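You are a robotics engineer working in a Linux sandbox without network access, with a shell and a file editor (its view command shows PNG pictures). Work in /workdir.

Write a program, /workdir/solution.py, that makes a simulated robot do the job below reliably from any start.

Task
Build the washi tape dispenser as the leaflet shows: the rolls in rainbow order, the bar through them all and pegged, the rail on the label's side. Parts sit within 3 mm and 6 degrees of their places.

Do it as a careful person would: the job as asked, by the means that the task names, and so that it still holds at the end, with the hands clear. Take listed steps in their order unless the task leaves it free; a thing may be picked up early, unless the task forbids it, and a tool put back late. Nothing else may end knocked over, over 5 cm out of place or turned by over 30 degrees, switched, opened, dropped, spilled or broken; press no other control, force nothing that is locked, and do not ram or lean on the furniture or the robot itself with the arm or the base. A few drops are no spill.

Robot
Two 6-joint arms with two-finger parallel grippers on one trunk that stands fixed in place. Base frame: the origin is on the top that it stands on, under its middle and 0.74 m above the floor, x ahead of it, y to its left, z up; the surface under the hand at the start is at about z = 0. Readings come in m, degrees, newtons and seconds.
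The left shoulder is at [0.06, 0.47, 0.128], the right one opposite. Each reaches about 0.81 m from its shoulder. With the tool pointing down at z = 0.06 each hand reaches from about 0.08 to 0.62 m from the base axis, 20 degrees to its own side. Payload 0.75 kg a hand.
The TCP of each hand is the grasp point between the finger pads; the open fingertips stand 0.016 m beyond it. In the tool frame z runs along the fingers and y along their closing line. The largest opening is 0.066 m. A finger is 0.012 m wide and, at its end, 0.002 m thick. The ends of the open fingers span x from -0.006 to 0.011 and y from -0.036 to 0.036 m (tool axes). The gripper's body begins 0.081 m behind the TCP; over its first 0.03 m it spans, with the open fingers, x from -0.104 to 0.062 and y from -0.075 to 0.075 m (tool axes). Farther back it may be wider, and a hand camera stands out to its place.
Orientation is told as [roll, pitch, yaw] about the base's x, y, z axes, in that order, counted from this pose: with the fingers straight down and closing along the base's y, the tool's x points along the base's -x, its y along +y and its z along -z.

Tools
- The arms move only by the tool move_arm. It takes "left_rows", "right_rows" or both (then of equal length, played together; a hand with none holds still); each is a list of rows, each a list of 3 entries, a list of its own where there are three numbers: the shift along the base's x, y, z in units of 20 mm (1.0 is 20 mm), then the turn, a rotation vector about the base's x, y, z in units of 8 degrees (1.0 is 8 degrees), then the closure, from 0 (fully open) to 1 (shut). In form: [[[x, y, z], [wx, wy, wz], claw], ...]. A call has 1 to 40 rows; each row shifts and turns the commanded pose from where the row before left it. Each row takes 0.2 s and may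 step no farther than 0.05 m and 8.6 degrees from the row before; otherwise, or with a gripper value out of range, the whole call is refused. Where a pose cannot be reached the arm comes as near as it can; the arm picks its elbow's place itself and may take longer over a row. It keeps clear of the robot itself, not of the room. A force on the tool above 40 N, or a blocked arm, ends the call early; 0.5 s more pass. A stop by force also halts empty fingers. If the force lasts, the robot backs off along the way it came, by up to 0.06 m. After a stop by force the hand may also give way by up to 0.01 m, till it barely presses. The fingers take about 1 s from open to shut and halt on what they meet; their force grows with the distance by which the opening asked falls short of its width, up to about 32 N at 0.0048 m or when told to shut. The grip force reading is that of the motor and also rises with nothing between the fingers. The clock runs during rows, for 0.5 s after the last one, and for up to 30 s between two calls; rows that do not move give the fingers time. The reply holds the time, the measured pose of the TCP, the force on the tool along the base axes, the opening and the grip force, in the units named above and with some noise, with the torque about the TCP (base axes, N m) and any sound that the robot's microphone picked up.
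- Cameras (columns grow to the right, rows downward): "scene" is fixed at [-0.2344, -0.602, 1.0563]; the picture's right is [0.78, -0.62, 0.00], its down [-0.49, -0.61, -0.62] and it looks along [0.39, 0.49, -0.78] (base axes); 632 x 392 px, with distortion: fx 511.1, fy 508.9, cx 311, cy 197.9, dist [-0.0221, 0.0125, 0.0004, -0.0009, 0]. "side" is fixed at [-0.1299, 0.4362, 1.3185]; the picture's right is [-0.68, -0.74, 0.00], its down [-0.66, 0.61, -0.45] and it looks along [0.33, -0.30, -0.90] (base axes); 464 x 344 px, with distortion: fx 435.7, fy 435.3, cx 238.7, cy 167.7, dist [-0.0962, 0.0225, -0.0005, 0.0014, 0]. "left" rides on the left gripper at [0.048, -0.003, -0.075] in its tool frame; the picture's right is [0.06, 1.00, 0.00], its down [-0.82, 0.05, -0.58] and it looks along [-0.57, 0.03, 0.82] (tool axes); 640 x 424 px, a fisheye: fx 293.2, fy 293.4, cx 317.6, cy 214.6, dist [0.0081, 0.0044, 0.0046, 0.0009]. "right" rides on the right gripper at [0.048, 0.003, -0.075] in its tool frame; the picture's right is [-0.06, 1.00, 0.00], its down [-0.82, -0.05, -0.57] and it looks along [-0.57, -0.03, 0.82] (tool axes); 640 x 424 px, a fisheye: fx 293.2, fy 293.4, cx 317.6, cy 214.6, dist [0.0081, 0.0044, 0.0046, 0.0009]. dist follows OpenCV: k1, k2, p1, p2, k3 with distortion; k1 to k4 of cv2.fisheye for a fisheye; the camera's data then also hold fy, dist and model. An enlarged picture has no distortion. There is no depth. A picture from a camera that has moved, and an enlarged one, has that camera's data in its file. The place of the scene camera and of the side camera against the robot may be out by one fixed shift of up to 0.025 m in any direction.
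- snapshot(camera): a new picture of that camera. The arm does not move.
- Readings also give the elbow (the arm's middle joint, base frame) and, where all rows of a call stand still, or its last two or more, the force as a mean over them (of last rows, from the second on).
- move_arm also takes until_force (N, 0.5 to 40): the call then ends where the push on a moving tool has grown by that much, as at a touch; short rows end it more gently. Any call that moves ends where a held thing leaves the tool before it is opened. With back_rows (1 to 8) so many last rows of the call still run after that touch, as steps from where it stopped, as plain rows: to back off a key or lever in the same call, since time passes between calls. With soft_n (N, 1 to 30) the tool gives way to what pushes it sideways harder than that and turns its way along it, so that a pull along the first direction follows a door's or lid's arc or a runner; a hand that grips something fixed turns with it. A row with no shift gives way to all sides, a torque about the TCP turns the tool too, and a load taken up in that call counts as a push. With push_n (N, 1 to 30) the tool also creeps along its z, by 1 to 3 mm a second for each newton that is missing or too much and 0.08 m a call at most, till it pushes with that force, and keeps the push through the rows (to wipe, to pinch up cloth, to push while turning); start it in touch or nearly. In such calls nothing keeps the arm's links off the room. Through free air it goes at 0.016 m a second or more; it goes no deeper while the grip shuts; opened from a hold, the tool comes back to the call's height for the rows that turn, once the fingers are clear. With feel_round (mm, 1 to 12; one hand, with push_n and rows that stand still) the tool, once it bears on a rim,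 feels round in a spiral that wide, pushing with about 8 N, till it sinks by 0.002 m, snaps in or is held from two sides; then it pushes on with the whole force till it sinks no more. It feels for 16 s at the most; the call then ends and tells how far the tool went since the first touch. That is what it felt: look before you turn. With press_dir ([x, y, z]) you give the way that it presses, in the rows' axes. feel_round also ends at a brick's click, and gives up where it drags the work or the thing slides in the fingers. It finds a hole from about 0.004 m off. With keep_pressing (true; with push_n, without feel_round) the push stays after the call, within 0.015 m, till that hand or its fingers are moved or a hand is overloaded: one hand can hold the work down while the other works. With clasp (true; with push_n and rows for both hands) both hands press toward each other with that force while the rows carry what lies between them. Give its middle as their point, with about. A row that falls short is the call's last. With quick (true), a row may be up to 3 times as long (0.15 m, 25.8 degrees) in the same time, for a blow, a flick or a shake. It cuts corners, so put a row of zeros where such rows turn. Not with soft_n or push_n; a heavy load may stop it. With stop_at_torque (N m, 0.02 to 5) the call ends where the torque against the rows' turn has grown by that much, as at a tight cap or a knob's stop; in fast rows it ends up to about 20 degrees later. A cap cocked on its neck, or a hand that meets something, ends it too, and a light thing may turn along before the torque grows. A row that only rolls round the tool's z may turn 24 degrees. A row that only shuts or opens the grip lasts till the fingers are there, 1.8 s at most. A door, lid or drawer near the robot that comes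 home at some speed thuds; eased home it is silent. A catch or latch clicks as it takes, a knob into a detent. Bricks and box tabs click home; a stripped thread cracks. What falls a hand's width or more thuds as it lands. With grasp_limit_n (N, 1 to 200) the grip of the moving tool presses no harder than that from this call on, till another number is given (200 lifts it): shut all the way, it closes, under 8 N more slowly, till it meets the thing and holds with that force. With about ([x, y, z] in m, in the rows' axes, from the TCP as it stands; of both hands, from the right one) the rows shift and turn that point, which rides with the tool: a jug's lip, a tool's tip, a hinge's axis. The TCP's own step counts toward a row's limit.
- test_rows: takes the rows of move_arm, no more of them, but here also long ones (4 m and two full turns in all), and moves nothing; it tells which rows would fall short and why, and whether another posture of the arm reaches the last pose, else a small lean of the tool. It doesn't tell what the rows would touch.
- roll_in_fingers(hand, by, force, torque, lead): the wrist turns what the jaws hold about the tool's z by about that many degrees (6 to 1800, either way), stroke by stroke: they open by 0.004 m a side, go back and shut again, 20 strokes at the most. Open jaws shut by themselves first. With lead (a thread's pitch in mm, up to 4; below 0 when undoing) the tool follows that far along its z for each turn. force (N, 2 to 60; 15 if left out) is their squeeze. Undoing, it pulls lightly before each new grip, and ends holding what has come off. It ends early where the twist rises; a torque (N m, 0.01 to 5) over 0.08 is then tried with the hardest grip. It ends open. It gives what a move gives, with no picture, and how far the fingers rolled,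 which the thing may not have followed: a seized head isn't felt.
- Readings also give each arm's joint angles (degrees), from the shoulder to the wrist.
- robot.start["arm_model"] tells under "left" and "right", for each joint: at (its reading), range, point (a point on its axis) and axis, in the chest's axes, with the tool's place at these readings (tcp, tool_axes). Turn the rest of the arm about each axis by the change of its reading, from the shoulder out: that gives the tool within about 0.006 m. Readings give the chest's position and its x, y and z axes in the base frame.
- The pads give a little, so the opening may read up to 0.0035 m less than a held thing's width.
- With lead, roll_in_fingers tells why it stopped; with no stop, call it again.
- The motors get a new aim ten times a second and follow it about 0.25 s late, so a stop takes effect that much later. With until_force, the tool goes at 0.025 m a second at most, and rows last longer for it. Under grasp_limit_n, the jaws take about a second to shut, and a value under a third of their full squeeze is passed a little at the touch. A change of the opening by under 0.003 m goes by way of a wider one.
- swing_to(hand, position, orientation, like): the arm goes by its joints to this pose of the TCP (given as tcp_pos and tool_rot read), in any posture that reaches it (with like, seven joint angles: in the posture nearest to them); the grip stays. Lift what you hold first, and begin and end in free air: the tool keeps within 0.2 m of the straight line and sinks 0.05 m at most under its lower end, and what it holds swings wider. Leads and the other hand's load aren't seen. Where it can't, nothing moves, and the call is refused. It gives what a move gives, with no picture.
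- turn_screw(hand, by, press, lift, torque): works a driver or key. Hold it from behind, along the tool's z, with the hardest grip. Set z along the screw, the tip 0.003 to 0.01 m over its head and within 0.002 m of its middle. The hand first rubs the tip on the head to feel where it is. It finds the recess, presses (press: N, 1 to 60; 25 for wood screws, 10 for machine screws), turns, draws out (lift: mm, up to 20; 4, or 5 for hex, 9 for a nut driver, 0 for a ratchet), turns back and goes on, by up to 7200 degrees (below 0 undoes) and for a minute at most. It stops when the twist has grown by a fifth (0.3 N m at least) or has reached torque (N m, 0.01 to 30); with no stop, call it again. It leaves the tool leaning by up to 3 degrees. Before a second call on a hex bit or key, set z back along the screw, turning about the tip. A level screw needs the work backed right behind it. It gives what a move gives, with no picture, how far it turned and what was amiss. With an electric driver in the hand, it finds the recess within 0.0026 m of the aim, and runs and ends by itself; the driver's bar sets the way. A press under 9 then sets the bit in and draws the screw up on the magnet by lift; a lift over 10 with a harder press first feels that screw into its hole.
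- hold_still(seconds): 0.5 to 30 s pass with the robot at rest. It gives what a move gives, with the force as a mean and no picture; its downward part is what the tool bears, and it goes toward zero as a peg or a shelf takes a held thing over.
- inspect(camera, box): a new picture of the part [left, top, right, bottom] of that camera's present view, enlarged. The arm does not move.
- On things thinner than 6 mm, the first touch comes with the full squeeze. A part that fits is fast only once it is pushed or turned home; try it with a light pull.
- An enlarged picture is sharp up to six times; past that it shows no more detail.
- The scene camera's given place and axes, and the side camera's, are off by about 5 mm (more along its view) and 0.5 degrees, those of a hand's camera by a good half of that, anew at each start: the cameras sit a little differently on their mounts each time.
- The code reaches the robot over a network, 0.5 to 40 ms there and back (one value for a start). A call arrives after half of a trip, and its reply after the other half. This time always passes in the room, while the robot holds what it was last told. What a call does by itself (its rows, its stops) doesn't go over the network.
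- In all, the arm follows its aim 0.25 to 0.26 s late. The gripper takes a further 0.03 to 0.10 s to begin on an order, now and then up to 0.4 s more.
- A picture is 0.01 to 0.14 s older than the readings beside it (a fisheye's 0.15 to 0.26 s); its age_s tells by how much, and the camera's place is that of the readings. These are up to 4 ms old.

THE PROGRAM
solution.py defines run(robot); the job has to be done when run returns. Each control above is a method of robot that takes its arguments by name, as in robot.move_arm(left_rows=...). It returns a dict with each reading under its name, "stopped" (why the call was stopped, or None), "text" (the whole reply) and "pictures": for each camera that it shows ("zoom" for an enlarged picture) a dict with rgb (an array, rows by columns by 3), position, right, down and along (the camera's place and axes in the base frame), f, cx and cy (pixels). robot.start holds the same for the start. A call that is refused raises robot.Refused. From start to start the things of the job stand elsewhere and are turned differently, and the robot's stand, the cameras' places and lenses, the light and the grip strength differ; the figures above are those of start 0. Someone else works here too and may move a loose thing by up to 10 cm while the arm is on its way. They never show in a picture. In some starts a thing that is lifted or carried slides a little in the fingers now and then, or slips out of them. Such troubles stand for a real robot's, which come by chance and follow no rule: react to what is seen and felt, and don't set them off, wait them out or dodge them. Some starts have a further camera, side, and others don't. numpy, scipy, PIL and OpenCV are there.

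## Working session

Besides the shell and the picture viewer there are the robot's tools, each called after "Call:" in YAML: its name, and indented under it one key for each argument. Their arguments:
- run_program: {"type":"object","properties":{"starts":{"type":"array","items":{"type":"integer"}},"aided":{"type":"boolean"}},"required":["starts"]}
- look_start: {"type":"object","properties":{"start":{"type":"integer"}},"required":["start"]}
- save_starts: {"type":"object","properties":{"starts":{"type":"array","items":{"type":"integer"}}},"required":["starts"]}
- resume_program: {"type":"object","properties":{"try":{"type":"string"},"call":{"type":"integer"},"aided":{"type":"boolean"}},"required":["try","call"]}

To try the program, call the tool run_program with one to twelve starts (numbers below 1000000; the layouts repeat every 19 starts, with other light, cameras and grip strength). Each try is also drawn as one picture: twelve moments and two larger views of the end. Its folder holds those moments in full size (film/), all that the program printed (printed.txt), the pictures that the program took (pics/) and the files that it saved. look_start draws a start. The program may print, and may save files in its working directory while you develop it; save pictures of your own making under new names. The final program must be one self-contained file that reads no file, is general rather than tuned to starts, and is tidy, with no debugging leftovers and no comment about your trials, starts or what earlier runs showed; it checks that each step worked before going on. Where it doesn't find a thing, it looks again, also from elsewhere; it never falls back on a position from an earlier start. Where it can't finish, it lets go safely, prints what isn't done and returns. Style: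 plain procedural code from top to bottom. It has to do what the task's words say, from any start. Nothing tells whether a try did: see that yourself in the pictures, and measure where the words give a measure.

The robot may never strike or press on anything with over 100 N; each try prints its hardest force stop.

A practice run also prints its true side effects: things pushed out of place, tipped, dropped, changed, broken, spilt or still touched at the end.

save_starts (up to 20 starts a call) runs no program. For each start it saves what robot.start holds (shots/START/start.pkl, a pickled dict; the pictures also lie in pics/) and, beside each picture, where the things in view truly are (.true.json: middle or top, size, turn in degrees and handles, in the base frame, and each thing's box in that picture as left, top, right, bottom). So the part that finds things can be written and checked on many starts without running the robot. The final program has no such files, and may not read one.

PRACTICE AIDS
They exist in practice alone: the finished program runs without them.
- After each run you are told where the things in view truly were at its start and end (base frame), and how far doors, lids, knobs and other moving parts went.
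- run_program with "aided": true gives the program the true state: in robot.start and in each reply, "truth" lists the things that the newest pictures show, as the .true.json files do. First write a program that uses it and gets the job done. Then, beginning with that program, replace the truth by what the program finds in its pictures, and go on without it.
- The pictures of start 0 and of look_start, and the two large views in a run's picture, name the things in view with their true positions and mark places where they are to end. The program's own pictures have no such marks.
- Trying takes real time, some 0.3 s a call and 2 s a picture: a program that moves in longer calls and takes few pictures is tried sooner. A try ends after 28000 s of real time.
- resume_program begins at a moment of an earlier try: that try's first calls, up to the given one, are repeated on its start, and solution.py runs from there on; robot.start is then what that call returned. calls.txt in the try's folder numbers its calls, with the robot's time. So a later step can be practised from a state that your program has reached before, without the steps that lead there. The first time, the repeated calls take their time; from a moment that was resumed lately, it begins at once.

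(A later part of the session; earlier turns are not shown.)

View /workdir/v/a.png

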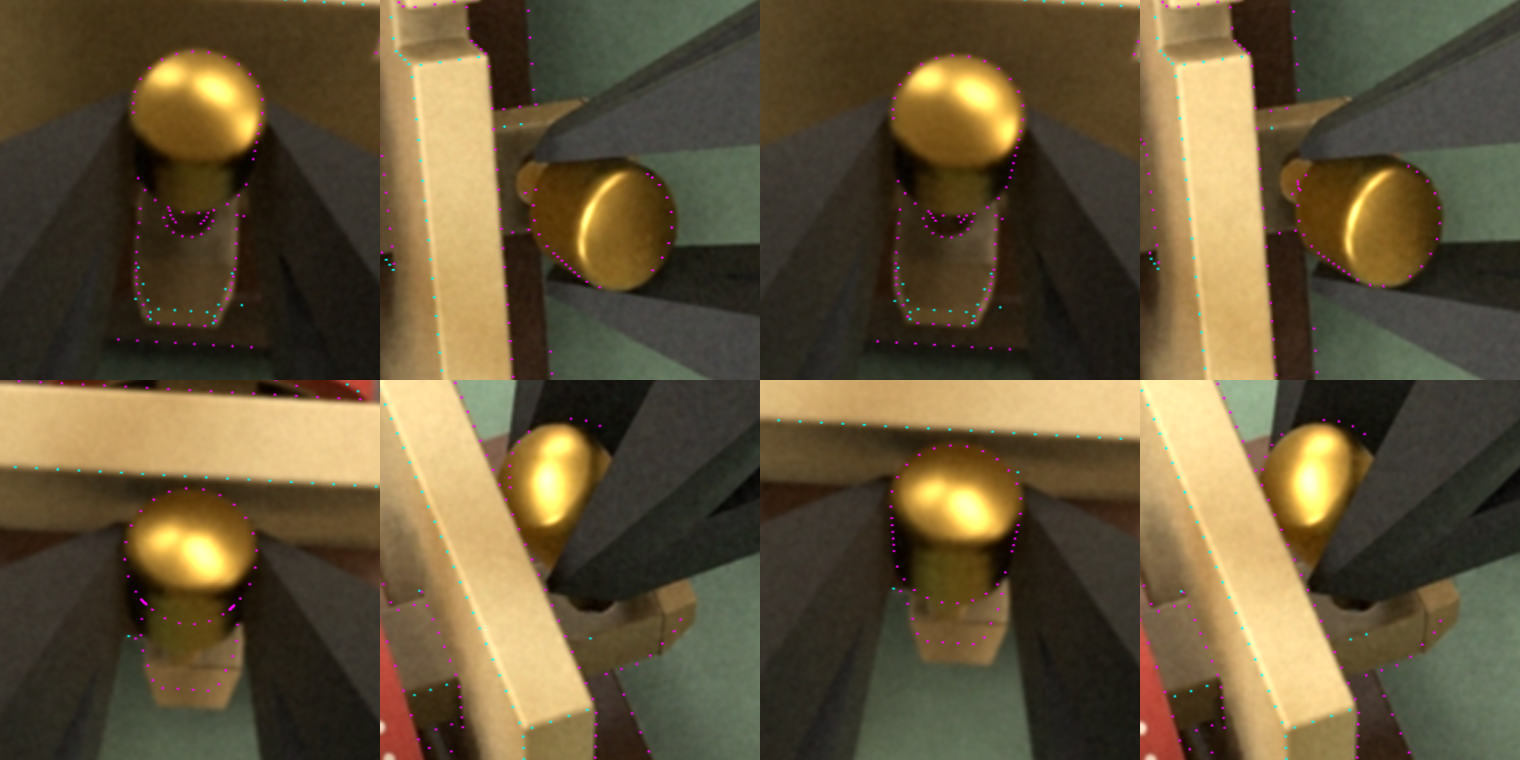

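```bash
cd /workdir && ls && wc -l src/*.py && cat build.sh
```

```text
alltruth.py
anom.py
build.sh
calib.py
data.py
dev.py
e1.py
e2.py
e3.py
ed.py
exp
hist.py
jfit.py
jfit2.py
jfit3.py
jfit4.py
jfit5.py
jfit6.py
jq.py
lg.sh
lint.py
mkres.py
mont.py
old
p.py
pics
plot.py
pushes.py
py
rel.py
runs
shots
sm.py
solution.py
src
src_016
src_017
src_018
src_022
src_024
start0
t1.py
t2.py
t3.py
t4.py
t5.py
t6.py
t7.py
t_bar.py
t_cmp.py
t_drag.py
t_fing.py
t_fing2.py
t_lab.py
t_lp.py
t_mv.py
t_nw.py
t_peg.py
t_pk.py
t_plan.py
t_seat.py
t_short.py
t_str.py
t_sur.py
tr.py
v
vw.py
zm.py
   173 src/a_geom.py
   105 src/b_parts.py
    85 src/c_arm.py
   134 src/d_belief.py
   185 src/e_vision.py
   282 src/f_find.py
   137 src/g_motion.py
   251 src/h_plan.py
   161 src/i_look.py
   450 src/j_skill.py
   163 src/k_job.py
  2126 total
#!/bin/sh
# build.sh [extra files]: concatenates the sources
cd /workdir; cat src/*.py "$@" > solution.py
```

```bash
cd /workdir && cat src/i_look.py src/k_job.py
```

```text
# ---------------------------------------------------------------- looking round

SURVEY = ((140, 300, 520), (140, 290, 370), (140, 200, 230), (140, 130, 90),
          (410, 200, 110), (410, 220, 240), (410, 290, 370), (410, 300, 520))


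def free_arms(job):
    return [arm for arm in job.arms if not arm.held]


def go_home(job, arm):
    if not arm.held:
        arm.claw = 0.0
    if np.abs(arm.q - home_joints(arm)).max() > 5 * DEG:
        travel(job, arm, home_joints(arm))


def views_of(job, arms, spot, reach):
    """Once the arms are at rest, their views of what lies within reach of a spot."""
    take_reading(job, job.robot.hold_still(seconds=0.5))
    views = []
    for arm in arms:
        x, y, z = apply(inverse(world(arm.camera)), spot)
        views.append(take_view(job, arm, np.clip(reach / abs(z), 0.2, 0.9), np.clip((x / z, y / z), -0.6, 0.6)))
    return views


def go_and_see(job, points, sides, distance, reach, earlier=()):
    """Takes a free hand's camera to where it sees the points anew. Returns that view in a list, or no view."""
    point = viewpoint(job, free_arms(job), points, sides, distance, [view.eye for view in earlier])
    if point is None:
        return []
    travel(job, point.arm, point.q)
    return views_of(job, [point.arm], points.mean(0), reach)


def survey(job):
    """Views of the whole table from both hands."""
    views = []
    for y, x, to in SURVEY:
        tools = [tool_looking(arm, (x, s * y, 335), (to, s * y, 0), X) for arm, s in zip(job.arms, (1, -1))]
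        follow(job, *((arm, joint_line(arm, arm.q, joints_to(arm, T))) for arm, T in zip(job.arms, tools)))
        views += [take_view(job, arm, 0.9) for arm in job.arms]
    follow(job, *((arm, joint_line(arm, arm.q, home_joints(arm))) for arm in job.arms))
    return views


def tracks(job, views, thing):
    """The fits of a thing in those of some views that can tell."""
    fits = []
    for view in views:
        recall(job, view)
        fits.append(track(job, view, thing))
    return [fit for fit in fits if fit]


def miss_thing(job, thing):
    """Enters a thing as missing; a part may then lie in any way, also on other things."""
    attach(job, thing, None)
    thing.found, thing.seated, thing.astray = False, False, thing.is_part


def review(job, views):
    """Follows the loose things through some views and looks for those that are not where they were."""
    for thing in sorted(found_things(job), key=lambda thing: -thing.shape.radius):
        fits = tracks(job, views, thing) if thing.parent is None else []
        if fits and not any(map(is_good, fits)):
            miss_thing(job, thing)
    for thing in 2 * list(job.things.values()):
        if not thing.found:
            find(job, views, thing)
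    take_reading(job, job.reading)


def search(job, thing):
    """Looks for a missing thing where it was last, then at its holder, then all over the table."""
    for spot in [world(each)[:3, 3] for each in (thing, job.things.get(thing.home)) if each]:
        if spot.any() and not thing.found:
            views = []
            for side in (Y, -Y):
                views += go_and_see(job, circle(60, 25, 8, spot), [Z + 0.3 * side], 280, 220, views)
            review(job, views)
    if not thing.found and len(free_arms(job)) == 2:
        for arm in job.arms:
            go_home(job, arm)
        review(job, survey(job))
    if not thing.found:
        raise Setback(f'the {thing.name} is not to be seen')


def lose(job, thing):
    miss_thing(job, thing)
    raise Setback(f'the {thing.name} is not where it was')


def follow_base(job, views, base):
    """Follows the base and the parts on it through some views; it is lost if they mostly don't fit."""
    fits = tracks(job, views, base)
    if not any(map(is_good, fits)):
        loosen(job, base, level_doubt(base, (2, 2, 0), (0, 0, 1)))
    fits += [fit for thing in found_things(job) if thing.parent is base for fit in tracks(job, views, thing)]
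    if sum(fit.length * (is_good(fit) - 0.35) for fit in fits) <= 0:
        lose(job, base)


def find_label(job, base):
    """Turns the base's axes so that its brass label faces -y."""
    lead, views = 0, []
    for attempt, s in enumerate(3 * BOTH):
        label = block(range(-30, 31, 5), [41 * s], (11, 13, 15))
        side = s * world(base)[:3, 1] + 0.8 * Z
        for view in go_and_see(job, apply(world(base), label), [side], 190, 110, views):
            views.append(view)
            follow_base(job, [view], base)
            points = apply(relative(job, base, view.arm.camera)[0], label)
            if s * unit(relative(job, view.arm.camera, base)[0][:3, 3] - label.mean(0))[1] > 0.4:
                lead += s * (sample(likeness(job, view, 'brass'), project(view, points)[None]).mean() - 0.2)
        if attempt and abs(lead) > 0.08:
            turn_over(job, base, turn(Z, 180 * (lead > 0)))
            return
    raise Setback('the label is not to be seen')


def examine(job, part):
    """Looks at a part from near and from several sides, till it is sure how the part lies."""
    T, views, good = world(part), [], []
    face = T[:3, np.argmin(part.shape.high - part.shape.low)] * (0.8 if part.shape is CHEEK else 0.3)
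    for s in 2 * BOTH:
        new = go_and_see(job, apply(T, part.shape.points[::5]), [Z + s * face], 170, part.shape.radius + 50, views)
        good += filter(is_good, tracks(job, new, part))
        views += new
        if len(good) > 1 and is_sure(part, good) and choose_twin(job, views, part):
            return
        if len(views) > 1 and not good:
            break
    lose(job, part)


def get_to_know(job, thing):
    """Finds a thing if need be and sees from near how it lies."""
    if not thing.found:
        search(job, thing)
    if not thing.known:
        (examine if thing.is_part else find_label)(job, thing)
    thing.known = True


def get_bearings(job):
    for arm in job.arms:
        reset_aim(job, arm)
    views = survey(job)
    for arm in job.arms:
        arm.table = table_tone([view for view in views if view.arm is arm])
        seat_camera(job, take_view(job, arm, 0.45, (0, -0.2)))
    find_leaflet(job, views)
    review(job, views)
    find_leaflet(job, views)
    for thing in found_things(job):
        thing.known = thing.shape is ROLL and abs(world(thing)[2, 2]) < 0.1


# ---------------------------------------------------------------- the job

def steps_of(job):
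    """The leaflet's steps. A part comes along one of its ways; start, gates and end are mm short of its seat:
    where it sets out, where its nose meets an opening and where it is let go. It is watched from one of the
    sides, lined up within mm and degrees at its hovers before an opening, and pushed in by probe mm at first.
    It feels for an opening tipped by cant degrees, by grope mm aside and by circles of sway (mm, mm, degrees).
    It may be held with a squeeze (N) so light that it gives way in the fingers rather than lever the bar up.
    In its seat it has play (mm and degrees, about its own axes)."""
    flanks, ends = [0.7 * Z + s * Y for s in BOTH], (('first', -1), ('second', 1))
    usual = dict(base=job.things['base'], bar=job.things['bar'], ways=[Z], way=Z, sides=flanks, hovers=[5], probe=9,
                 cant=0, squeeze=None, strung=False)

    def step(name, seat, play, mm, degrees, marks=(), **fields):
        job.things[name].seat, job.things[name].play = seat, spread(*map(np.array, play))
        return Record(part=job.things[name], mm=np.array(mm), degrees=np.array(degrees), eyes=[],
                      marks=[(job.things[thing], point) for thing, point in marks], **usual | fields)

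    cheeks = [step(end + ' cheek', shift(CHEEK_X * s, 0, 36.6), play=((0.7, 0.5, 0.25), (0.5, 1.2, 0.6)),
                   mm=(0.35, 0.6, 1.5), degrees=(1.5, 1.5, 0.7), nose=29, start=45, gates=[15], end=-3,
                   grope=0.6, sway=(3, 3, 1.2), cant=6, strung=True) for end, s in ends]
    rolls = [step(colour + ' roll', shift(POCKET_PITCH * (k - 2.5), 0, 33) @ turn(Y, 90), play=((0.35, 1.3, 0.6), 1.5),
                  mm=(0.5, 0.5, 3), degrees=1.2, nose=21, start=60, gates=[17], end=0,
                  grope=0.8, sway=(3, 2, 0), strung=True, sides=[side + s * X for side in flanks for s in BOTH])
             for k, colour in enumerate(RAINBOW)]
    bar = step('bar', shift(z=37), play=((1.5, 0.6, 0.3), (0.7, 0.2, 0.4)),
               mm=0.6, degrees=0.45, nose=91, start=180, gates=[161, 100, 29], end=0,
               grope=2.5, sway=(3, 3, 0), ways=[X, -X], way=X, sides=[0.2 * Z + s * Y for s in BOTH])
    pegs = [step(end + ' peg', shift(HOLE_X * s, 0, 40.9), play=((3, 0.8, 0.4), 1.5),
                 mm=(0.5, 0.5, 1), degrees=3, nose=14, start=45, gates=[14], end=6, squeeze=1,
                 grope=1.2, sway=(0, 0, 0), hovers=[5, 0.5], probe=5, sides=[*flanks, 0.7 * Z + s * X],
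                 marks=[('bar', (HOLE_X * s, 0, 3.9))]) for end, s in ends]
    rail = step('rail', shift(0, -22.6, 62.7), play=((0.8, 0.6, 0.3), (2, 0.2, 0.4)),
                mm=(0.4, 0.4, 1.5), degrees=(1, 1, 0.3), nose=10, start=35, gates=[11], end=-3,
                grope=0.6, sway=(5.5, 2, 1.5), sides=[1.5 * Z + s * X for s in BOTH],
                marks=[(end + ' cheek', (0, -22.6, 26.1)) for end, _ in ends])
    return [*cheeks, *rolls, bar, *pegs, rail]


def suits(job, steps, T):
    """Whether every step could be done at ease with the base at the pose T."""
    stages, base = [], job.things['base']
    for step in steps:
        stages.append((step, saved_belief(job)))
        put_frame(job, step.part, base, seat_of(step))
        step.part.found = True
    easy = True
    for step, stage in stages[::-1]:
        restore_belief(job, stage)
        base.T = T
        easy = easy and placing_costs(job, step, step.part.grips).min() < 5
    restore_belief(job, stages[0][1])
    return easy


def base_shift(job, steps):
    """The least slide of the base to where it suits: the arm, the grip and the poses on the way, or None."""
    base = job.things['base']
    others = obstacles(job, base)
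    room = min(12, clearance([(BASE, base.T)], others) - 1)
    slides = np.array(list(itertools.product(range(-120, 121, 20), range(-120, 121, 20), range(-78, 79, 13))))
    for x, y, yaw in slides[np.argsort(np.linalg.norm(slides / (45, 45, 28), axis=1))[1:700]]:
        poses = [shift(k * x, k * y) @ base.T @ turn(Z, k * yaw) for k in np.linspace(0, 1, 6)]
        if all(clearance([(BASE, T)], others) > room for T in poses) and all(suits(job, steps, T) for T in poses[-2:]):
            for a, n in cheapest(hold_costs(job, base, base.grips, poses, Z).max(1), 1):
                return job.arms[a], base.grips[n], poses
    return None


def make_room(job, steps):
    """Slides the base a little if it stands where the hands could not do every step."""
    base = job.things['base']
    for _ in range(3):
        get_to_know(job, base)
        plan = None if suits(job, steps, base.T) else base_shift(job, steps)
        if plan is None:
            return
        arm, grip, poses = plan
        go_home(job, other_arm(job, arm))
        take_hold(job, arm, base, grip)
        tools, arm.held = [T @ inverse(poses[0]) @ world(arm.tool) for T in poses[1:]], None
        put_frame(job, base, None, poses[-1])
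        loosen(job, base, level_doubt(base, (7, 7, 0.1), (0.1, 0.1, 6)))
        follow(job, (arm, [joints_to(arm, T) for T in tools]), free=False)
        follow(job, (arm, [arm.q]), free=False)
        let_go(job, arm)
        base.found = sight(job, arm, base)


def look_over(job, steps):
    """Sees from both sides whether the parts of these steps are still in their seats."""
    base, views = job.things['base'], []
    get_to_know(job, base)
    for s in BOTH:
        points = apply(world(base), block((-85, 0, 85), (-25, 0, 25), [75]))
        views += go_and_see(job, points, [Z + 0.7 * s * world(base)[:3, 1]], 200, 120, views)
    follow_base(job, views, base)
    for step in steps:
        fits = tracks(job, views, step.part)
        if fits and not is_sure(step.part, fits):
            step.part.seated = step.part.known = False


def centre_bar(job, pegs):
    """Slides the bar back to the middle by one of its pegs if it has crept to one side."""
    for step in pegs:
        mount(job, step)
    for step in (3 * pegs)[:3]:
        crept = np.mean([(each.part.T - each.part.seat)[0, 3] for each in pegs])
        if abs(crept) < 1.7:
            break
        arm, grip = first_grip(job, step.part, np.zeros((1, 1, 1)), Z * 3.5)
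        go_home(job, other_arm(job, arm))
        step.part.seated = False
        take_hold(job, arm, step.part, grip)
        raised = shift(z=3.5) @ world(arm.tool)
        goal = shift(*along_base(step, -X * (crept + 0.6 * np.sign(crept)))) @ raised
        try:
            slide(job, arm, raised, free=False)
            settle(job, arm, goal, goal[:3, 3], (0.5, 1, 1.5), 2)
        finally:
            step.bar.T = step.bar.seat
            leave(job, step, arm, seat_of(step))
        mount(job, step)
        look_over(job, pegs)


def clear_hands(job):
    for arm in job.arms:
        if arm.held:
            put_down(job, arm)
    recover(job)


def persist(job, work, *details):
    """Tries a piece of work several times over; says whether it got done."""
    for attempt in range(7):
        try:
            if attempt:
                recover(job)
            if attempt < 6:
                work(job, *details)
                return True
        except (Setback, job.robot.Refused) as setback:
            print(setback)
    return False


def run(robot):
    job = make_job(robot)
    steps = steps_of(job)
    works = [(get_bearings,), (make_room, steps)]
    for stage in (steps[:8], steps[:10], steps[:11], steps):
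        mounts = [(mount, step) for step in stage]
        works += [*mounts, (look_over, stage), *mounts, (centre_bar, stage[9:11])]
    for work in works:
        if not persist(job, *work):
            break
    persist(job, clear_hands)
    undone = [step.part.name for step in steps if not step.part.seated]
    print('Not in place: ' + ', '.join(undone) if undone else 'The dispenser is built.')
```

```bash
cd /workdir && cat src/j_skill.py
```

```text
# ---------------------------------------------------------------- taking, handing over and fitting parts

GROPES = [(0, 0), (0, 0), (0, -1), (0, 1), (1, 0), (-1, 0), (0, -2), (0, 0)]


def level_spin(job, thing):
    """Gives a round thing that lies on its side a level y axis, so that its grips close level."""
    T = world(thing)
    if thing.is_round and abs(T[2, 2]) < 0.98:
        turn_over(job, thing, turn(Z, np.arctan2(T[2, 1], T[2, 0]) / DEG))


def sight(job, arm, thing, neighbours=False):
    """Corrects the pose of a thing before the fingers by a new view; says whether it showed."""
    views = views_of(job, [arm], apply(world(arm.tool), 40 * Z), 90 if neighbours else 70)
    shown = any(map(is_good, tracks(job, views, thing)))
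    for each in found_things(job) if shown and neighbours else []:
        if each is not thing and clearance([(each.shape, world(each))], [(thing.shape, world(thing))], 45) < 45:
            tracks(job, views, each)
    return shown


def in_fingers(job, arm, thing, grip):
    """Enters a thing as held; the fingers have pressed it square to their closing line."""
    off = step_of(inverse(world(arm.tool) @ PADS) @ world(thing) @ grip.T @ PADS) * [1, 0, 1, 0, 1, 0]
    pads = world(arm.tool) @ PADS
    put_frame(job, thing, arm.tool, pads @ nudge(off) @ inverse(grip.T @ PADS))
    loosen(job, thing, doubt_in(pads, thing, (1.5, 0.4, 1.5), (2.5, 3, 1.5)))
    arm.held, arm.grip = thing, grip


def holds(arm):
    return abs(arm.width + 1 - arm.grip.width) < min(4.5, 0.6 * arm.grip.width)


def take_hold(job, arm, thing, grip):
    """Closes a hand on a thing that lies somewhere or that the other hand offers."""
    def goal(back=0.0):
        return world(thing) @ grip.T @ shift(z=-back)

    points = apply(inverse(grip.T @ PADS), thing.shape.points)
    near, offered = 14 - points[np.abs(points[:, 0]) < 15, 2].min(), other_arm(job, arm).held
    arm.claw = 0.0
    travel(job, arm, joints_to(arm, goal(STANDOFF)))
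    for back in (near, 1.5):
        if not sight(job, arm, thing, neighbours=back == near and not offered):
            if offered:
                thing.known = False
                raise Setback(f'the {arm.side} hand does not see the {thing.name}')
            lose(job, thing)
        if not offered and clearance(fingers_at(goal(), opening_for(grip)), obstacles(job, thing)) < -1.8:
            raise Setback(f'there is no room for that grip on the {thing.name}')
        arm.way_out, arm.claw = goal(STANDOFF), 1 - opening_for(grip) / OPENING
        if back < near:
            settle(job, arm, goal(near), goal(near)[:3, 3], 3, 2.5)
        slide(job, arm, goal(back))
    settle(job, arm, goal(), apply(goal(), PADS[:3, 3]), 0.8 if grip.width < 14 else 1.2, 1.5)
    set_fingers(job, arm, 0)
    arm.grip = grip
    if not holds(arm):
        thing.known, thing.astray = False, thing.is_part
        raise Setback(f'the {arm.side} hand missed the {thing.name}')
    in_fingers(job, arm, thing, grip)


def back_out(job, arm):
    goal, arm.way_out = arm.way_out, None
    if goal is not None:
        slide(job, arm, goal)


def let_go(job, arm):
    """Opens a hand just enough and draws it back."""
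    arm.held, arm.way_out = None, world(arm.tool) @ shift(z=-STANDOFF)
    set_fingers(job, arm, opening_for(arm.grip))
    back_out(job, arm)


def check_hold(job, arm):
    """Sees how a part lies in a hand, for it may have slid or, if it is long, swung. Says whether it showed."""
    part, views = arm.held, views_of(job, [arm], apply(world(arm.tool), 40 * Z), 70)
    if not holds(arm):
        raise Setback(f'the {part.name} is not in the {arm.side} hand')
    before, fits = saved_belief(job), tracks(job, views, part)
    most, best = sum(fit.support * is_good(fit) for fit in fits), saved_belief(job)
    for swing in range(-70, 71, 14) if fits and most < 0.72 and part.shape.radius > 35 else []:
        restore_belief(job, before)
        part.T = PADS @ turn(Y, swing) @ inverse(PADS) @ part.T
        for fit in tracks(job, views, part):
            if is_good(fit) and fit.support > max(most, 0.78) and fit.length > part.shape.radius:
                most, best = fit.support, saved_belief(job)
    restore_belief(job, best)
    return most > 0.68


def pick_up(job, step):
    """Lifts a part from where it lies; one that is already threaded is only taken hold of."""
    part, threaded = step.part, is_threaded(step)
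    level_spin(job, part)
    if threaded:
        arm, grip = first_grip(job, part, np.zeros((1, 1, 1)), along_base(step, -step.way * short_of(step)))
    else:
        arm, grip = first_grip(job, part, grip_values(job, step), Z * LIFT)
    go_home(job, other_arm(job, arm))
    part.tried.append(world(part) @ grip.T)
    take_hold(job, arm, part, grip)
    part.tried.clear()
    arm.way_out = None if threaded else shift(z=LIFT) @ world(arm.tool)
    back_out(job, arm)


def present_grip(arm):
    return Record(T=inverse(arm.held.T), width=arm.grip.width, cost=0)


def put_down(job, arm):
    part, T = arm.held, resting_place(job, arm)
    go_home(job, other_arm(job, arm))
    travel(job, arm, joints_to(arm, shift(z=LIFT) @ T @ inverse(part.T)))
    slide(job, arm, T @ inverse(part.T), free=False)
    miss_thing(job, part)
    let_go(job, arm)


def hand_over(job, step, giver):
    """Passes a part to the other hand; if that would lead nowhere, lays it down to be taken anew."""
    taker = other_arm(job, giver)
    offer = (job, step.part, giver, present_grip(giver), grip_values(job, step)[:2])
    plan = next_handover(*offer) or next_handover(*offer, room=1)
    if plan is None:
        put_down(job, giver)
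        return
    go_home(job, taker)
    travel(job, giver, plan[1])
    check_hold(job, giver)
    take_hold(job, taker, step.part, plan[0])
    let_go(job, giver)


def seat_of(step):
    """A part's seat in the room. Where it goes into loose parts, the seat follows their marks."""
    T = world(step.base) @ step.part.seat
    marks = [apply(world(thing), point) for thing, point in step.marks]
    if marks:
        T = pose(rotation(np.cross(T[:3, 0], unit(marks[-1] - marks[0]))) @ T[:3, :3], np.mean(marks, 0))
    return T


def along_base(step, vector):
    return world(step.base)[:3, :3] @ vector


def tipped(degrees):
    """A cheek's pose when it is tipped onto one lower corner, and that drawn in from the end of its slot."""
    corner = shift(0, -30 * np.sign(degrees), -29)
    return shift(y=degrees / 3) @ corner @ turn(X, degrees) @ inverse(corner)


def tool_for(step, out, aside=0 * X):
    """The tool pose that has the held part so many mm short of its seat, with its leading end set aside.
    A part that goes in level is carried a little high; far through its first opening, it is swung about that."""
    depth, pivot = step.gates[0] - out, mouth_of(step, step.gates[0])
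    place = along_base(step, step.way * out + 1.3 * Z * (1 - step.way[2]))
    T = shift(*place) @ seat_of(step) @ tipped(step.cant * (depth < 5)) @ inverse(step.part.T)
    if depth < 40:
        return shift(*along_base(step, aside)) @ T
    return pose(rotation(along_base(step, np.cross(aside, step.way)) / depth), pivot) @ shift(*-pivot) @ T


def is_in_place(step, leeway=2.6):
    off = off_seat(step)
    along = abs(step.part.seat[:3, :3] @ off[:3] @ step.way)
    return along < leeway and np.linalg.norm(off[:3]) < 2.8 and np.linalg.norm(off[3:]) < 5.5 * DEG and short_of(step) < 3.2


def mouth_of(step, out):
    """Where the part's leading end is when the part is so far short of its seat."""
    return seat_of(step)[:3, 3] + along_base(step, step.way * (out - step.nose))


def nearest_same(step):
    """Of the turns that leave a part alike, the one that brings its axes nearest to its seat's."""
    T = inverse(seat_of(step)) @ world(step.part)
    return max(step.part.same, key=lambda same: np.trace(T @ same))


def off_seat(step):
    """The step from a part's seat to where it is; a round part's spin doesn't count."""
    off = step_of(inverse(seat_of(step)) @ world(step.part) @ nearest_same(step))
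    return off * (1, 1, 1, 1, 1, not step.part.is_round)


def short_of(step):
    """How far a part has still to go along its way in, at the corner that lags most."""
    off = off_seat(step)
    return ((off[:3] + np.cross(off[3:], step.part.shape.points)) @ step.part.seat[:3, :3].T @ step.way).max()


def is_threaded(step):
    """Whether the bar is so far in that it would lie there by itself, or another part is strung on it."""
    off = step.part.seat[:3, :3] @ off_seat(step)[:3]
    if step.part.shape is BAR:
        return np.linalg.norm(off[1:]) < 12 and abs(off[0]) < step.gates[0] - step.nose
    return step.strung and step.bar.seated and np.linalg.norm(off) < 40


def gauge_depth(job, step):
    """Sees from both ends how far the bar is in; its long edges alone would fit at any depth."""
    bar, views = step.part, []
    for s in BOTH:
        points = apply(seat_of(step), block(np.arange(75, 130, 10) * s, (-6, 6), [8]))
        views += go_and_see(job, points, [along_base(step, (0.2 * s, 0.5 * t, 1)) for t in BOTH], 160, 90)
    follow_base(job, views, step.base)
    before, most, best = saved_belief(job), 10, None
    for x in range(-72, 73, 6):
        put_frame(job, bar, step.base, seat_of(step) @ shift(x))
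        loosen(job, bar, spread(np.array([2.5, 1, 1]), np.array([1, 1.5, 0.7])))
        evidence = sum(fit.evidence for fit in tracks(job, views, bar))
        if evidence > most:
            most, best = evidence, saved_belief(job)
        restore_belief(job, before)
    if best is None:
        lose(job, bar)
    restore_belief(job, best)
    bar.known = True


def watch(job, step, arms):
    """Corrects the poses of a part and of what it goes into by new views.
    For each arm, says whether it saw the part as believed: True, False, or None if it can't tell."""
    views = views_of(job, arms, mouth_of(step, step.gates[0] + 12), 80 + 15 * len(step.marks[1:]))
    follow_base(job, views, step.base)
    if arms[0].held:
        loosen(job, step.part, doubt_in(world(arms[0].tool) @ PADS, step.part, 0, (0, 2, 0)))
    return [next((bool(is_good(fit)) for fit in tracks(job, [view], step.part)), None) for view in views]


def post_watcher(job, step, arms):
    """Brings the idle hand to a new place from which its camera sees the part go in, and adds it to the arms."""
    tools = [tool_for(step, out) for out in np.linspace(0, step.start, 5)] + [tool_for(step, 0) @ shift(z=-STANDOFF)]
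    points = apply(tool_for(step, step.gates[0] + 5) @ step.part.T, step.part.shape.points)
    points = points[np.linalg.norm(points - mouth_of(step, step.gates[0]), axis=1) < 45]
    points = [points[::len(points) // 24 + 1], *(apply(world(thing), at) + circle(5, 4, 12) for thing, at in step.marks)]
    busy = [body for T in tools for body in body_of(arms[0], joints_to(arms[0], T))[:4]]
    screens = [body for out in (step.gates[-1] + 5, step.gates[-1] - 9) for body in hand_at(tool_for(step, out), arms[0].width)]
    point = viewpoint(job, free_arms(job), np.vstack(points), [along_base(step, side) for side in step.sides], 150,
                      step.eyes[-2:], busy, screens)
    if point is not None:
        travel(job, point.arm, point.q)
        step.eyes.append(world(point.arm.camera)[:3, 3])
        arms[1:] = [point.arm]


def keep_in_sight(job, step, arms, choosy=True):
    """Watches the held part; if it doesn't show, or if being choosy it doesn't to the idle hand, looks from elsewhere."""
    seen = watch(job, step, arms)
    if not any(seen) or choosy and not seen[-1]:
        post_watcher(job, step, arms)
        firm, seen = check_hold(job, arms[0]), watch(job, step, arms)
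        if not (firm and seen[0] or seen[-1]):
            step.part.known = False
            raise Setback(f'the {step.part.name} does not show in the hand')


def line_up(job, step, arms, gate, aside):
    """Holds the part still and in line before an opening, at each of its hovers in turn."""
    for hover in step.hovers:
        for first in (True, False):
            keep_in_sight(job, step, arms, choosy=first and hover == step.hovers[0])
            mouth = mouth_of(step, max(gate + hover, step.gates[0]))
            if not settle(job, arms[0], tool_for(step, gate + hover, aside), mouth, step.mm, step.degrees):
                break


def across(step, a, b):
    """A vector across the way in, in the base's axes."""
    return np.roll((0, a, b), np.argmax(np.abs(step.way)))


def choose_cant(job, step, arm):
    """Tips a part to the side on which the arm has more room."""
    rooms = {}
    for cant in (step.cant, -step.cant):
        step.cant = cant
        q = joints_to(arm, tool_for(step, step.gates[0]))
        rooms[cant] = min(room_for(body_of(arm, q)[:4], obstacles(job, step.part)), joint_room(q))
    step.cant = max(rooms, key=rooms.get)


def hook_in(job, step, arm, aside):
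    """Feels for the slot with the low corner of a tipped part, draws that to the slot's end and rights the part."""
    end = -np.sign(step.cant) * Y
    feel = [(2.5 + t / 6, 1.8 * np.sin(t) * X) for t in np.linspace(0, 4 * np.pi, 17)]
    path = [(-2, 0), (1, 0), *feel, (4.8, 2.5 * end), (4.8, 5 * end), (4.8, 5 * end), (5.5, 2.2 * end), (8, 2 * end)]
    tools = [tool_for(step, step.gates[0] - depth, aside + over) for depth, over in path]
    follow(job, (arm, [joints_to(arm, T) for T in tools]), free=False)


def wiggle(job, step, arm, out, aside):
    """Keeps pushing and circles about the line, so that a part that hangs on a rim slips in.
    The circles are set against the way in which the push has bent the arm aside."""
    part, tools = step.part, []
    bent = (world(part) - tool_for(step, out, aside) @ part.T)[:3, 3] @ world(step.base)[:3, :3]
    aside = aside - np.clip(0.8 * bent, -3, 3) * across(step, 1, 1)
    for t in np.linspace(0, np.pi, 37):
        a, b, twist = np.sin(t) * np.multiply(step.sway, (np.cos(12 * t), np.sin(12 * t), np.sin(7 * t)))
        tools.append(tool_for(step, out, aside + across(step, a, b)) @ part.T @ turn(Z, twist) @ inverse(part.T))
    follow(job, (arm, [joints_to(arm, T) for T in tools]), free=False)


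def gives_way(job, step, arms, gate, out, aside):
    """Pushes the part on through an opening, to so far short of its seat; says whether it went along."""
    slide(job, arms[0], tool_for(step, out, aside), 4, free=False)
    for again in (False, True):
        if any(step.sway) and (again or short_of(step) > out + 5):
            wiggle(job, step, arms[0], out, aside)
        seen = watch(job, step, arms)
        if (any(seen) or False not in seen) and short_of(step) < min(out + 5.3, gate - 2.6):
            return True
    return False


def has_room(job, step, arm):
    """Whether the hand, as it holds the part now, has room to take it all the way."""
    T, others = tool_for(step, max(step.end, 0)), obstacles(job, step.part)
    return clearance([(PALM, T)], others) > 4 and clearance(fingers_at(T, arm.width), others) > -1.5


def pass_gate(job, step, arms, gate):
    """Guides the part's leading end through an opening, and home after the last one. Where it meets the rim,
    tries again, a little aside and watched from elsewhere."""
    arm = arms[0]
    pushes = [out for out in [gate - step.probe] if out > step.end] + [step.end] * (gate == step.gates[-1])
    for attempt, grope in enumerate(GROPES):
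        if attempt and not has_room(job, step, arm):
            raise Setback(f'the {step.part.name} has shifted too far in the fingers')
        aside = step.grope * across(step, *grope)
        slide(job, arm, tool_for(step, gate + step.hovers[0], aside), 6, free=not attempt)
        if attempt in (1, 7) and not is_threaded(step):
            post_watcher(job, step, arms)
        line_up(job, step, arms, gate, aside)
        if step.cant:
            hook_in(job, step, arm, aside)
        if all(gives_way(job, step, arms, gate, out, aside) for out in pushes):
            return
        if is_threaded(step) and short_of(step) < gate - 12:
            return
    raise Setback(f'the {step.part.name} does not go in')


def set_out(job, step, arms):
    """Carries a part to where its way in begins."""
    arm = arms[0]
    choose_cant(job, step, arm)
    above = joints_to(arm, np.array([shift(z=z) @ tool_for(step, step.start) for z in (25, 12, 0)]))
    travel(job, arm, above[np.argmin(np.minimum(posture_costs(above) + (0, 5, 10), (99, 98, 97)))])
    post_watcher(job, step, arms)
    keep_in_sight(job, step, arms, choosy=False)
    slide(job, arm, tool_for(step, step.start))
    arm.way_out = tool_for(step, step.start)
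    settle(job, arm, arm.way_out, mouth_of(step, step.start), step.mm + 1, step.degrees + 1)
    if step.squeeze:
        set_fingers(job, arm, 0, step.squeeze)


def leave(job, step, arm, T):
    """Lets go of a part on the base, where it is to come to rest at the pose T."""
    put_frame(job, step.part, step.base, T)
    loosen(job, step.part, spread(1.5, np.degrees(1.2 / step.part.shape.radius)))
    step.part.known = False
    let_go(job, arm)


def fit_in(job, step, arm):
    """Carries a part to its place, guides it in and lets go. A threaded part is never drawn back."""
    arms = [arm]
    go_home(job, other_arm(job, arm))
    try:
        (post_watcher if is_threaded(step) else set_out)(job, step, arms)
        for gate in step.gates:
            if short_of(step) > gate - 6:
                pass_gate(job, step, arms, gate)
        if is_threaded(step):
            settle(job, arm, tool_for(step, 0), world(arm.tool)[:3, 3], (0.7, 0.7, 2), 2)
    except Setback:
        if is_threaded(step):
            leave(job, step, arm, world(step.part))
        raise
    leave(job, step, arm, shift(*along_base(step, step.way * short_of(step) * is_threaded(step))) @ seat_of(step))
    step.part.known = any(watch(job, step, arms)) and is_in_place(step)


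def carry_on(job, step, arm):
    """Takes a held part one move nearer to its place: in, to the other hand or back onto the table."""
    part = step.part
    if is_threaded(step):
        turn_over(job, part, nearest_same(step))
        return fit_in(job, step, arm)
    if not check_hold(job, arm) and not part.known:
        return put_down(job, arm)
    options = cheapest(placing_costs(job, step, [present_grip(arm)])[:, arm.number], 1)
    if not options:
        return hand_over(job, step, arm)
    step.way = step.ways[options[0][0]]
    turn_over(job, part, inverse(part.same[options[0][1]]))
    return fit_in(job, step, arm)


def size_up(job, step):
    """Finds a step's part if need be and sees how it lies."""
    if not step.part.found:
        search(job, step.part)
    if step.part.shape is BAR and is_threaded(step):
        gauge_depth(job, step)
    get_to_know(job, step.part)
    turn_over(job, step.part, nearest_same(step))


def mount(job, step):
    """Does one step of the leaflet, from whatever state its part is in."""
    part = step.part
    for attempt in range(0 if part.seated else 8):
        get_to_know(job, step.base)
        if len(free_arms(job)) == 2:
            size_up(job, step)
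            if is_in_place(step, 2.6 if step.way[2] else 1.1 + 0.25 * attempt):
                put_frame(job, part, step.base, seat_of(step))
                loosen(job, part, part.play)
                part.seated = True
                break
            pick_up(job, step)
        carry_on(job, step, next(arm for arm in job.arms if arm.held))
    if not part.seated:
        raise Setback(f'no hand gets the {part.name} in')


def recover(job):
    """After a setback: sees what the hands still hold and takes them out of the way."""
    for arm in job.arms:
        if arm.held and not holds(arm):
            miss_thing(job, arm.held)
            arm.held = None
        if arm.claw == 1:
            set_fingers(job, arm, 0 if arm.held else max(arm.width + 8, opening_for(arm.grip)))
        back_out(job, arm)
    for arm in sorted(job.arms, key=lambda arm: bool(arm.held)):
        go_home(job, arm)
        reset_aim(job, arm)
```

```bash
cd /workdir && python3 ed.py viewpoint track is_good is_sure is_better; grep -n "^def " src/h_plan.py src/g_motion.py src/e_vision.py src/f_find.py | cut -c1-150
```

```text
def viewpoint(job, arms, points, sides, distance, tried=(), busy=(), screens=()):
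    """One of the arms and a posture from which its camera sees the points well: from about that distance, from
    one of the wished sides but none that an eye has tried, clear of the busy bodies and past the screens,
    which stand for the other hand where it is going to be. None if there is none."""
    cameras, offsets, rated = shift(*points.mean(0)) @ VIEWPOINTS, VIEWPOINTS[:, :3, 3], []
    wish = (np.abs(np.linalg.norm(offsets, axis=1) - distance) / 110
            - 4 * (unit(offsets) @ unit(np.array(sides)).T).max(1)
            + sum(3 * (unit(offsets) @ unit(eye - points.mean(0)) > 0.85) for eye in tried))
    for arm in arms:
        other = other_arm(job, arm)
        others = surroundings(job, arm) + [*busy]
        hiding = obstacles(job, other.held) + (screens or body_of(other, other.q))
        q = joints_to(arm, cameras @ inverse(arm.camera.T))
        costs = wish + posture_costs(q) + 0.2 * np.abs(q - arm.q).max(1)
        clear = (k for k in cheapest(costs, 1200) if room_for(body_of(arm, q[k]), others) > 28)
        for k in itertools.islice(clear, 60):
            back = inverse(cameras[k])
            seen = unblocked(apply(back, points), [(shape, back @ T, 4 if shape is PALM else -0.5) for shape, T in hiding])
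            seen &= apply(back, points) @ (0, 1, 0.85) > 0
            rated.append(Record(cost=costs[k] - 8 * seen.mean(), arm=arm, q=q[k]))
    rated.sort(key=lambda each: each.cost)
    return next((each for each in rated[:3] + rated[3::4] if route(job, each.arm, each.q)), None)

def track(job, view, thing):
    """Corrects a thing's pose from a view if it fits well. Returns the fit, or None if the view can't tell."""
    T, H = relative(job, thing, view.arm.camera)
    if not in_frame(view, apply(T, thing.shape.points)).any():
        return None
    blockers, best, (usual, worst) = blockers_of(job, view, thing), None, slacks_of(job, thing)
    size = thing.shape.radius if thing.parent is None else min(thing.shape.radius, 32)
    for slack, farthest in [(usual, 80)] + [(usual, 12)] * thing.is_part + [(worst, 80)]:
        fit = fit_edges(job, view, thing, T, H @ job.cov @ H.T + slack, blockers, farthest)
        if fit is None or fit.length < max(0.8 * size, 1.3 * np.median(thing.shape.high - thing.shape.low) - 4):
            break
        fit.slack = slack
        best = fit if best is None or is_better(fit, best) else best
        if best.strain < 20 and (is_good(best) and best.support > 0.85 or best.length < 1.5 * size):
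            break
    if is_good(best):
        loosen(job, thing, best.slack)
        absorb(job, H, best, thing.rough)
        if thing.seated:
            draw_to_seat(job, thing)
        return best
    return best if best is not None and best.length > 2 * thing.shape.radius else None

def is_good(fit):
    return fit is not None and fit.support > 0.55 and fit.colour > 0.22 + 1.4 * max(0.72 - fit.support, 0)

def is_sure(part, fits):
    """Whether some fit is beyond doubt. A peg needs a closer one, as its head looks much alike however it lies."""
    return any(is_good(fit) and fit.support > (0.77 if part.shape is PEG else 0.63) for fit in fits)

def is_better(fit, best):
    """Whether a fit is to be preferred to an earlier one, which stays unless it is poor or strains the belief."""
    if best.strain > 20:
        return fit.evidence > best.evidence - 0.04 * best.length and fit.support > 0.62
    least = best.support + 0.03 if is_good(best) else 0.6
    return fit.evidence > best.evidence + 0.12 * best.length and fit.support > least

src/h_plan.py:8:def obstacles(job, *but):
src/h_plan.py:13:def body_of(arm, q):
src/h_plan.py:20:def room_for(bodies, others):
src/h_plan.py:24:def surroundings(job, arm):
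src/h_plan.py:30:def detours(arm, start, end):
src/h_plan.py:42:def route(job, arm, end, margin=22):
src/h_plan.py:59:def edge_away(job, arm):
src/h_plan.py:69:def travel(job, arm, end):
src/h_plan.py:77:def posture_costs(q):
src/h_plan.py:82:def cheapest(costs, count):
src/h_plan.py:93:def viewpoint(job, arms, points, sides, distance, tried=(), busy=(), screens=()):
src/h_plan.py:117:def crowding(tool, grip, way, others, floor):
src/h_plan.py:131:def shoulder_cost(job, tool):
src/h_plan.py:137:def hold_costs(job, thing, grips, poses, way):
src/h_plan.py:155:def placing_costs(job, step, grips):
src/h_plan.py:165:def handover_costs(given, taken):
src/h_plan.py:183:def meeting(job, part, giver, given, taken, room):
src/h_plan.py:205:def grip_values(job, step):
src/h_plan.py:213:def next_handover(job, part, giver, given, values, room=2.5):
src/h_plan.py:223:def first_grip(job, part, values, way):
src/h_plan.py:237:def resting_place(job, arm):
src/g_motion.py:12:def take_reading(job, reading):
src/g_motion.py:19:def reset_aim(job, arm):
src/g_motion.py:29:def rows_to(arm, aims):
src/g_motion.py:40:def play(job, *moves, **options):
src/g_motion.py:56:def leads_for(arm, signs):
src/g_motion.py:61:def learn_drag(arm, signs, wanted):
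src/g_motion.py:66:def joints_to(arm, T):
src/g_motion.py:71:def follow(job, *moves, free=True):
src/g_motion.py:85:def joint_line(arm, start, end, mm=40, degrees=7.5):
src/g_motion.py:92:def slide(job, arm, goal, mm=12, free=True):
src/g_motion.py:100:def settle(job, arm, goal, point, mm, degrees):
src/g_motion.py:124:def set_fingers(job, arm, width, newtons=200):
src/g_motion.py:129:def tool_looking(arm, eye, target, ahead):
src/g_motion.py:136:def home_joints(arm):
src/e_vision.py:8:def make_palette():
src/e_vision.py:19:def tones_of(rgb):
src/e_vision.py:24:def table_tone(views):
src/e_vision.py:34:def make_view(job, arm, picture):
src/e_vision.py:40:def likeness(job, view, material):
src/e_vision.py:48:def project(view, points):
src/e_vision.py:52:def in_frame(view, points, border=0):
src/e_vision.py:57:def sample(image, pixels):
src/e_vision.py:62:def blockers_of(job, view, thing):
src/e_vision.py:75:def unblocked(points, blockers):
src/e_vision.py:93:def visible_edges(view, thing, T, blockers):
src/e_vision.py:120:def edge_matches(view, edges, reach, like):
src/e_vision.py:139:def best_start(edges, at, weight, cov, blur):
src/e_vision.py:149:def fit_edges(job, view, thing, prior, cov, blockers, farthest=80):
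src/f_find.py:5:def take_view(job, arm, half=0.55, middle=None):
src/f_find.py:18:def recall(job, view):
src/f_find.py:23:def is_good(fit):
src/f_find.py:27:def is_sure(part, fits):
src/f_find.py:32:def slacks_of(job, thing):
src/f_find.py:48:def is_better(fit, best):
src/f_find.py:56:def draw_to_seat(job, thing):
src/f_find.py:63:def track(job, view, thing):
src/f_find.py:87:def seat_camera(job, view):
src/f_find.py:99:def rival_fits(job, view, thing):
src/f_find.py:107:def turn_over(job, thing, twin):
src/f_find.py:115:def choose_twin(job, views, thing):
src/f_find.py:131:def on_table(view, image, beyond):
src/f_find.py:141:def covered_by(view, bodies, margin):
src/f_find.py:155:def stencil(thing, T, eye):
src/f_find.py:175:def best_place(flat, box, thing, T, eye):
src/f_find.py:186:def guesses(job, view, thing):
src/f_find.py:211:def assume(job, views, thing, guess):
src/f_find.py:239:def odds_of(job, thing, guess):
src/f_find.py:246:def find(job, views, thing):
src/f_find.py:272:def find_leaflet(job, views):
```

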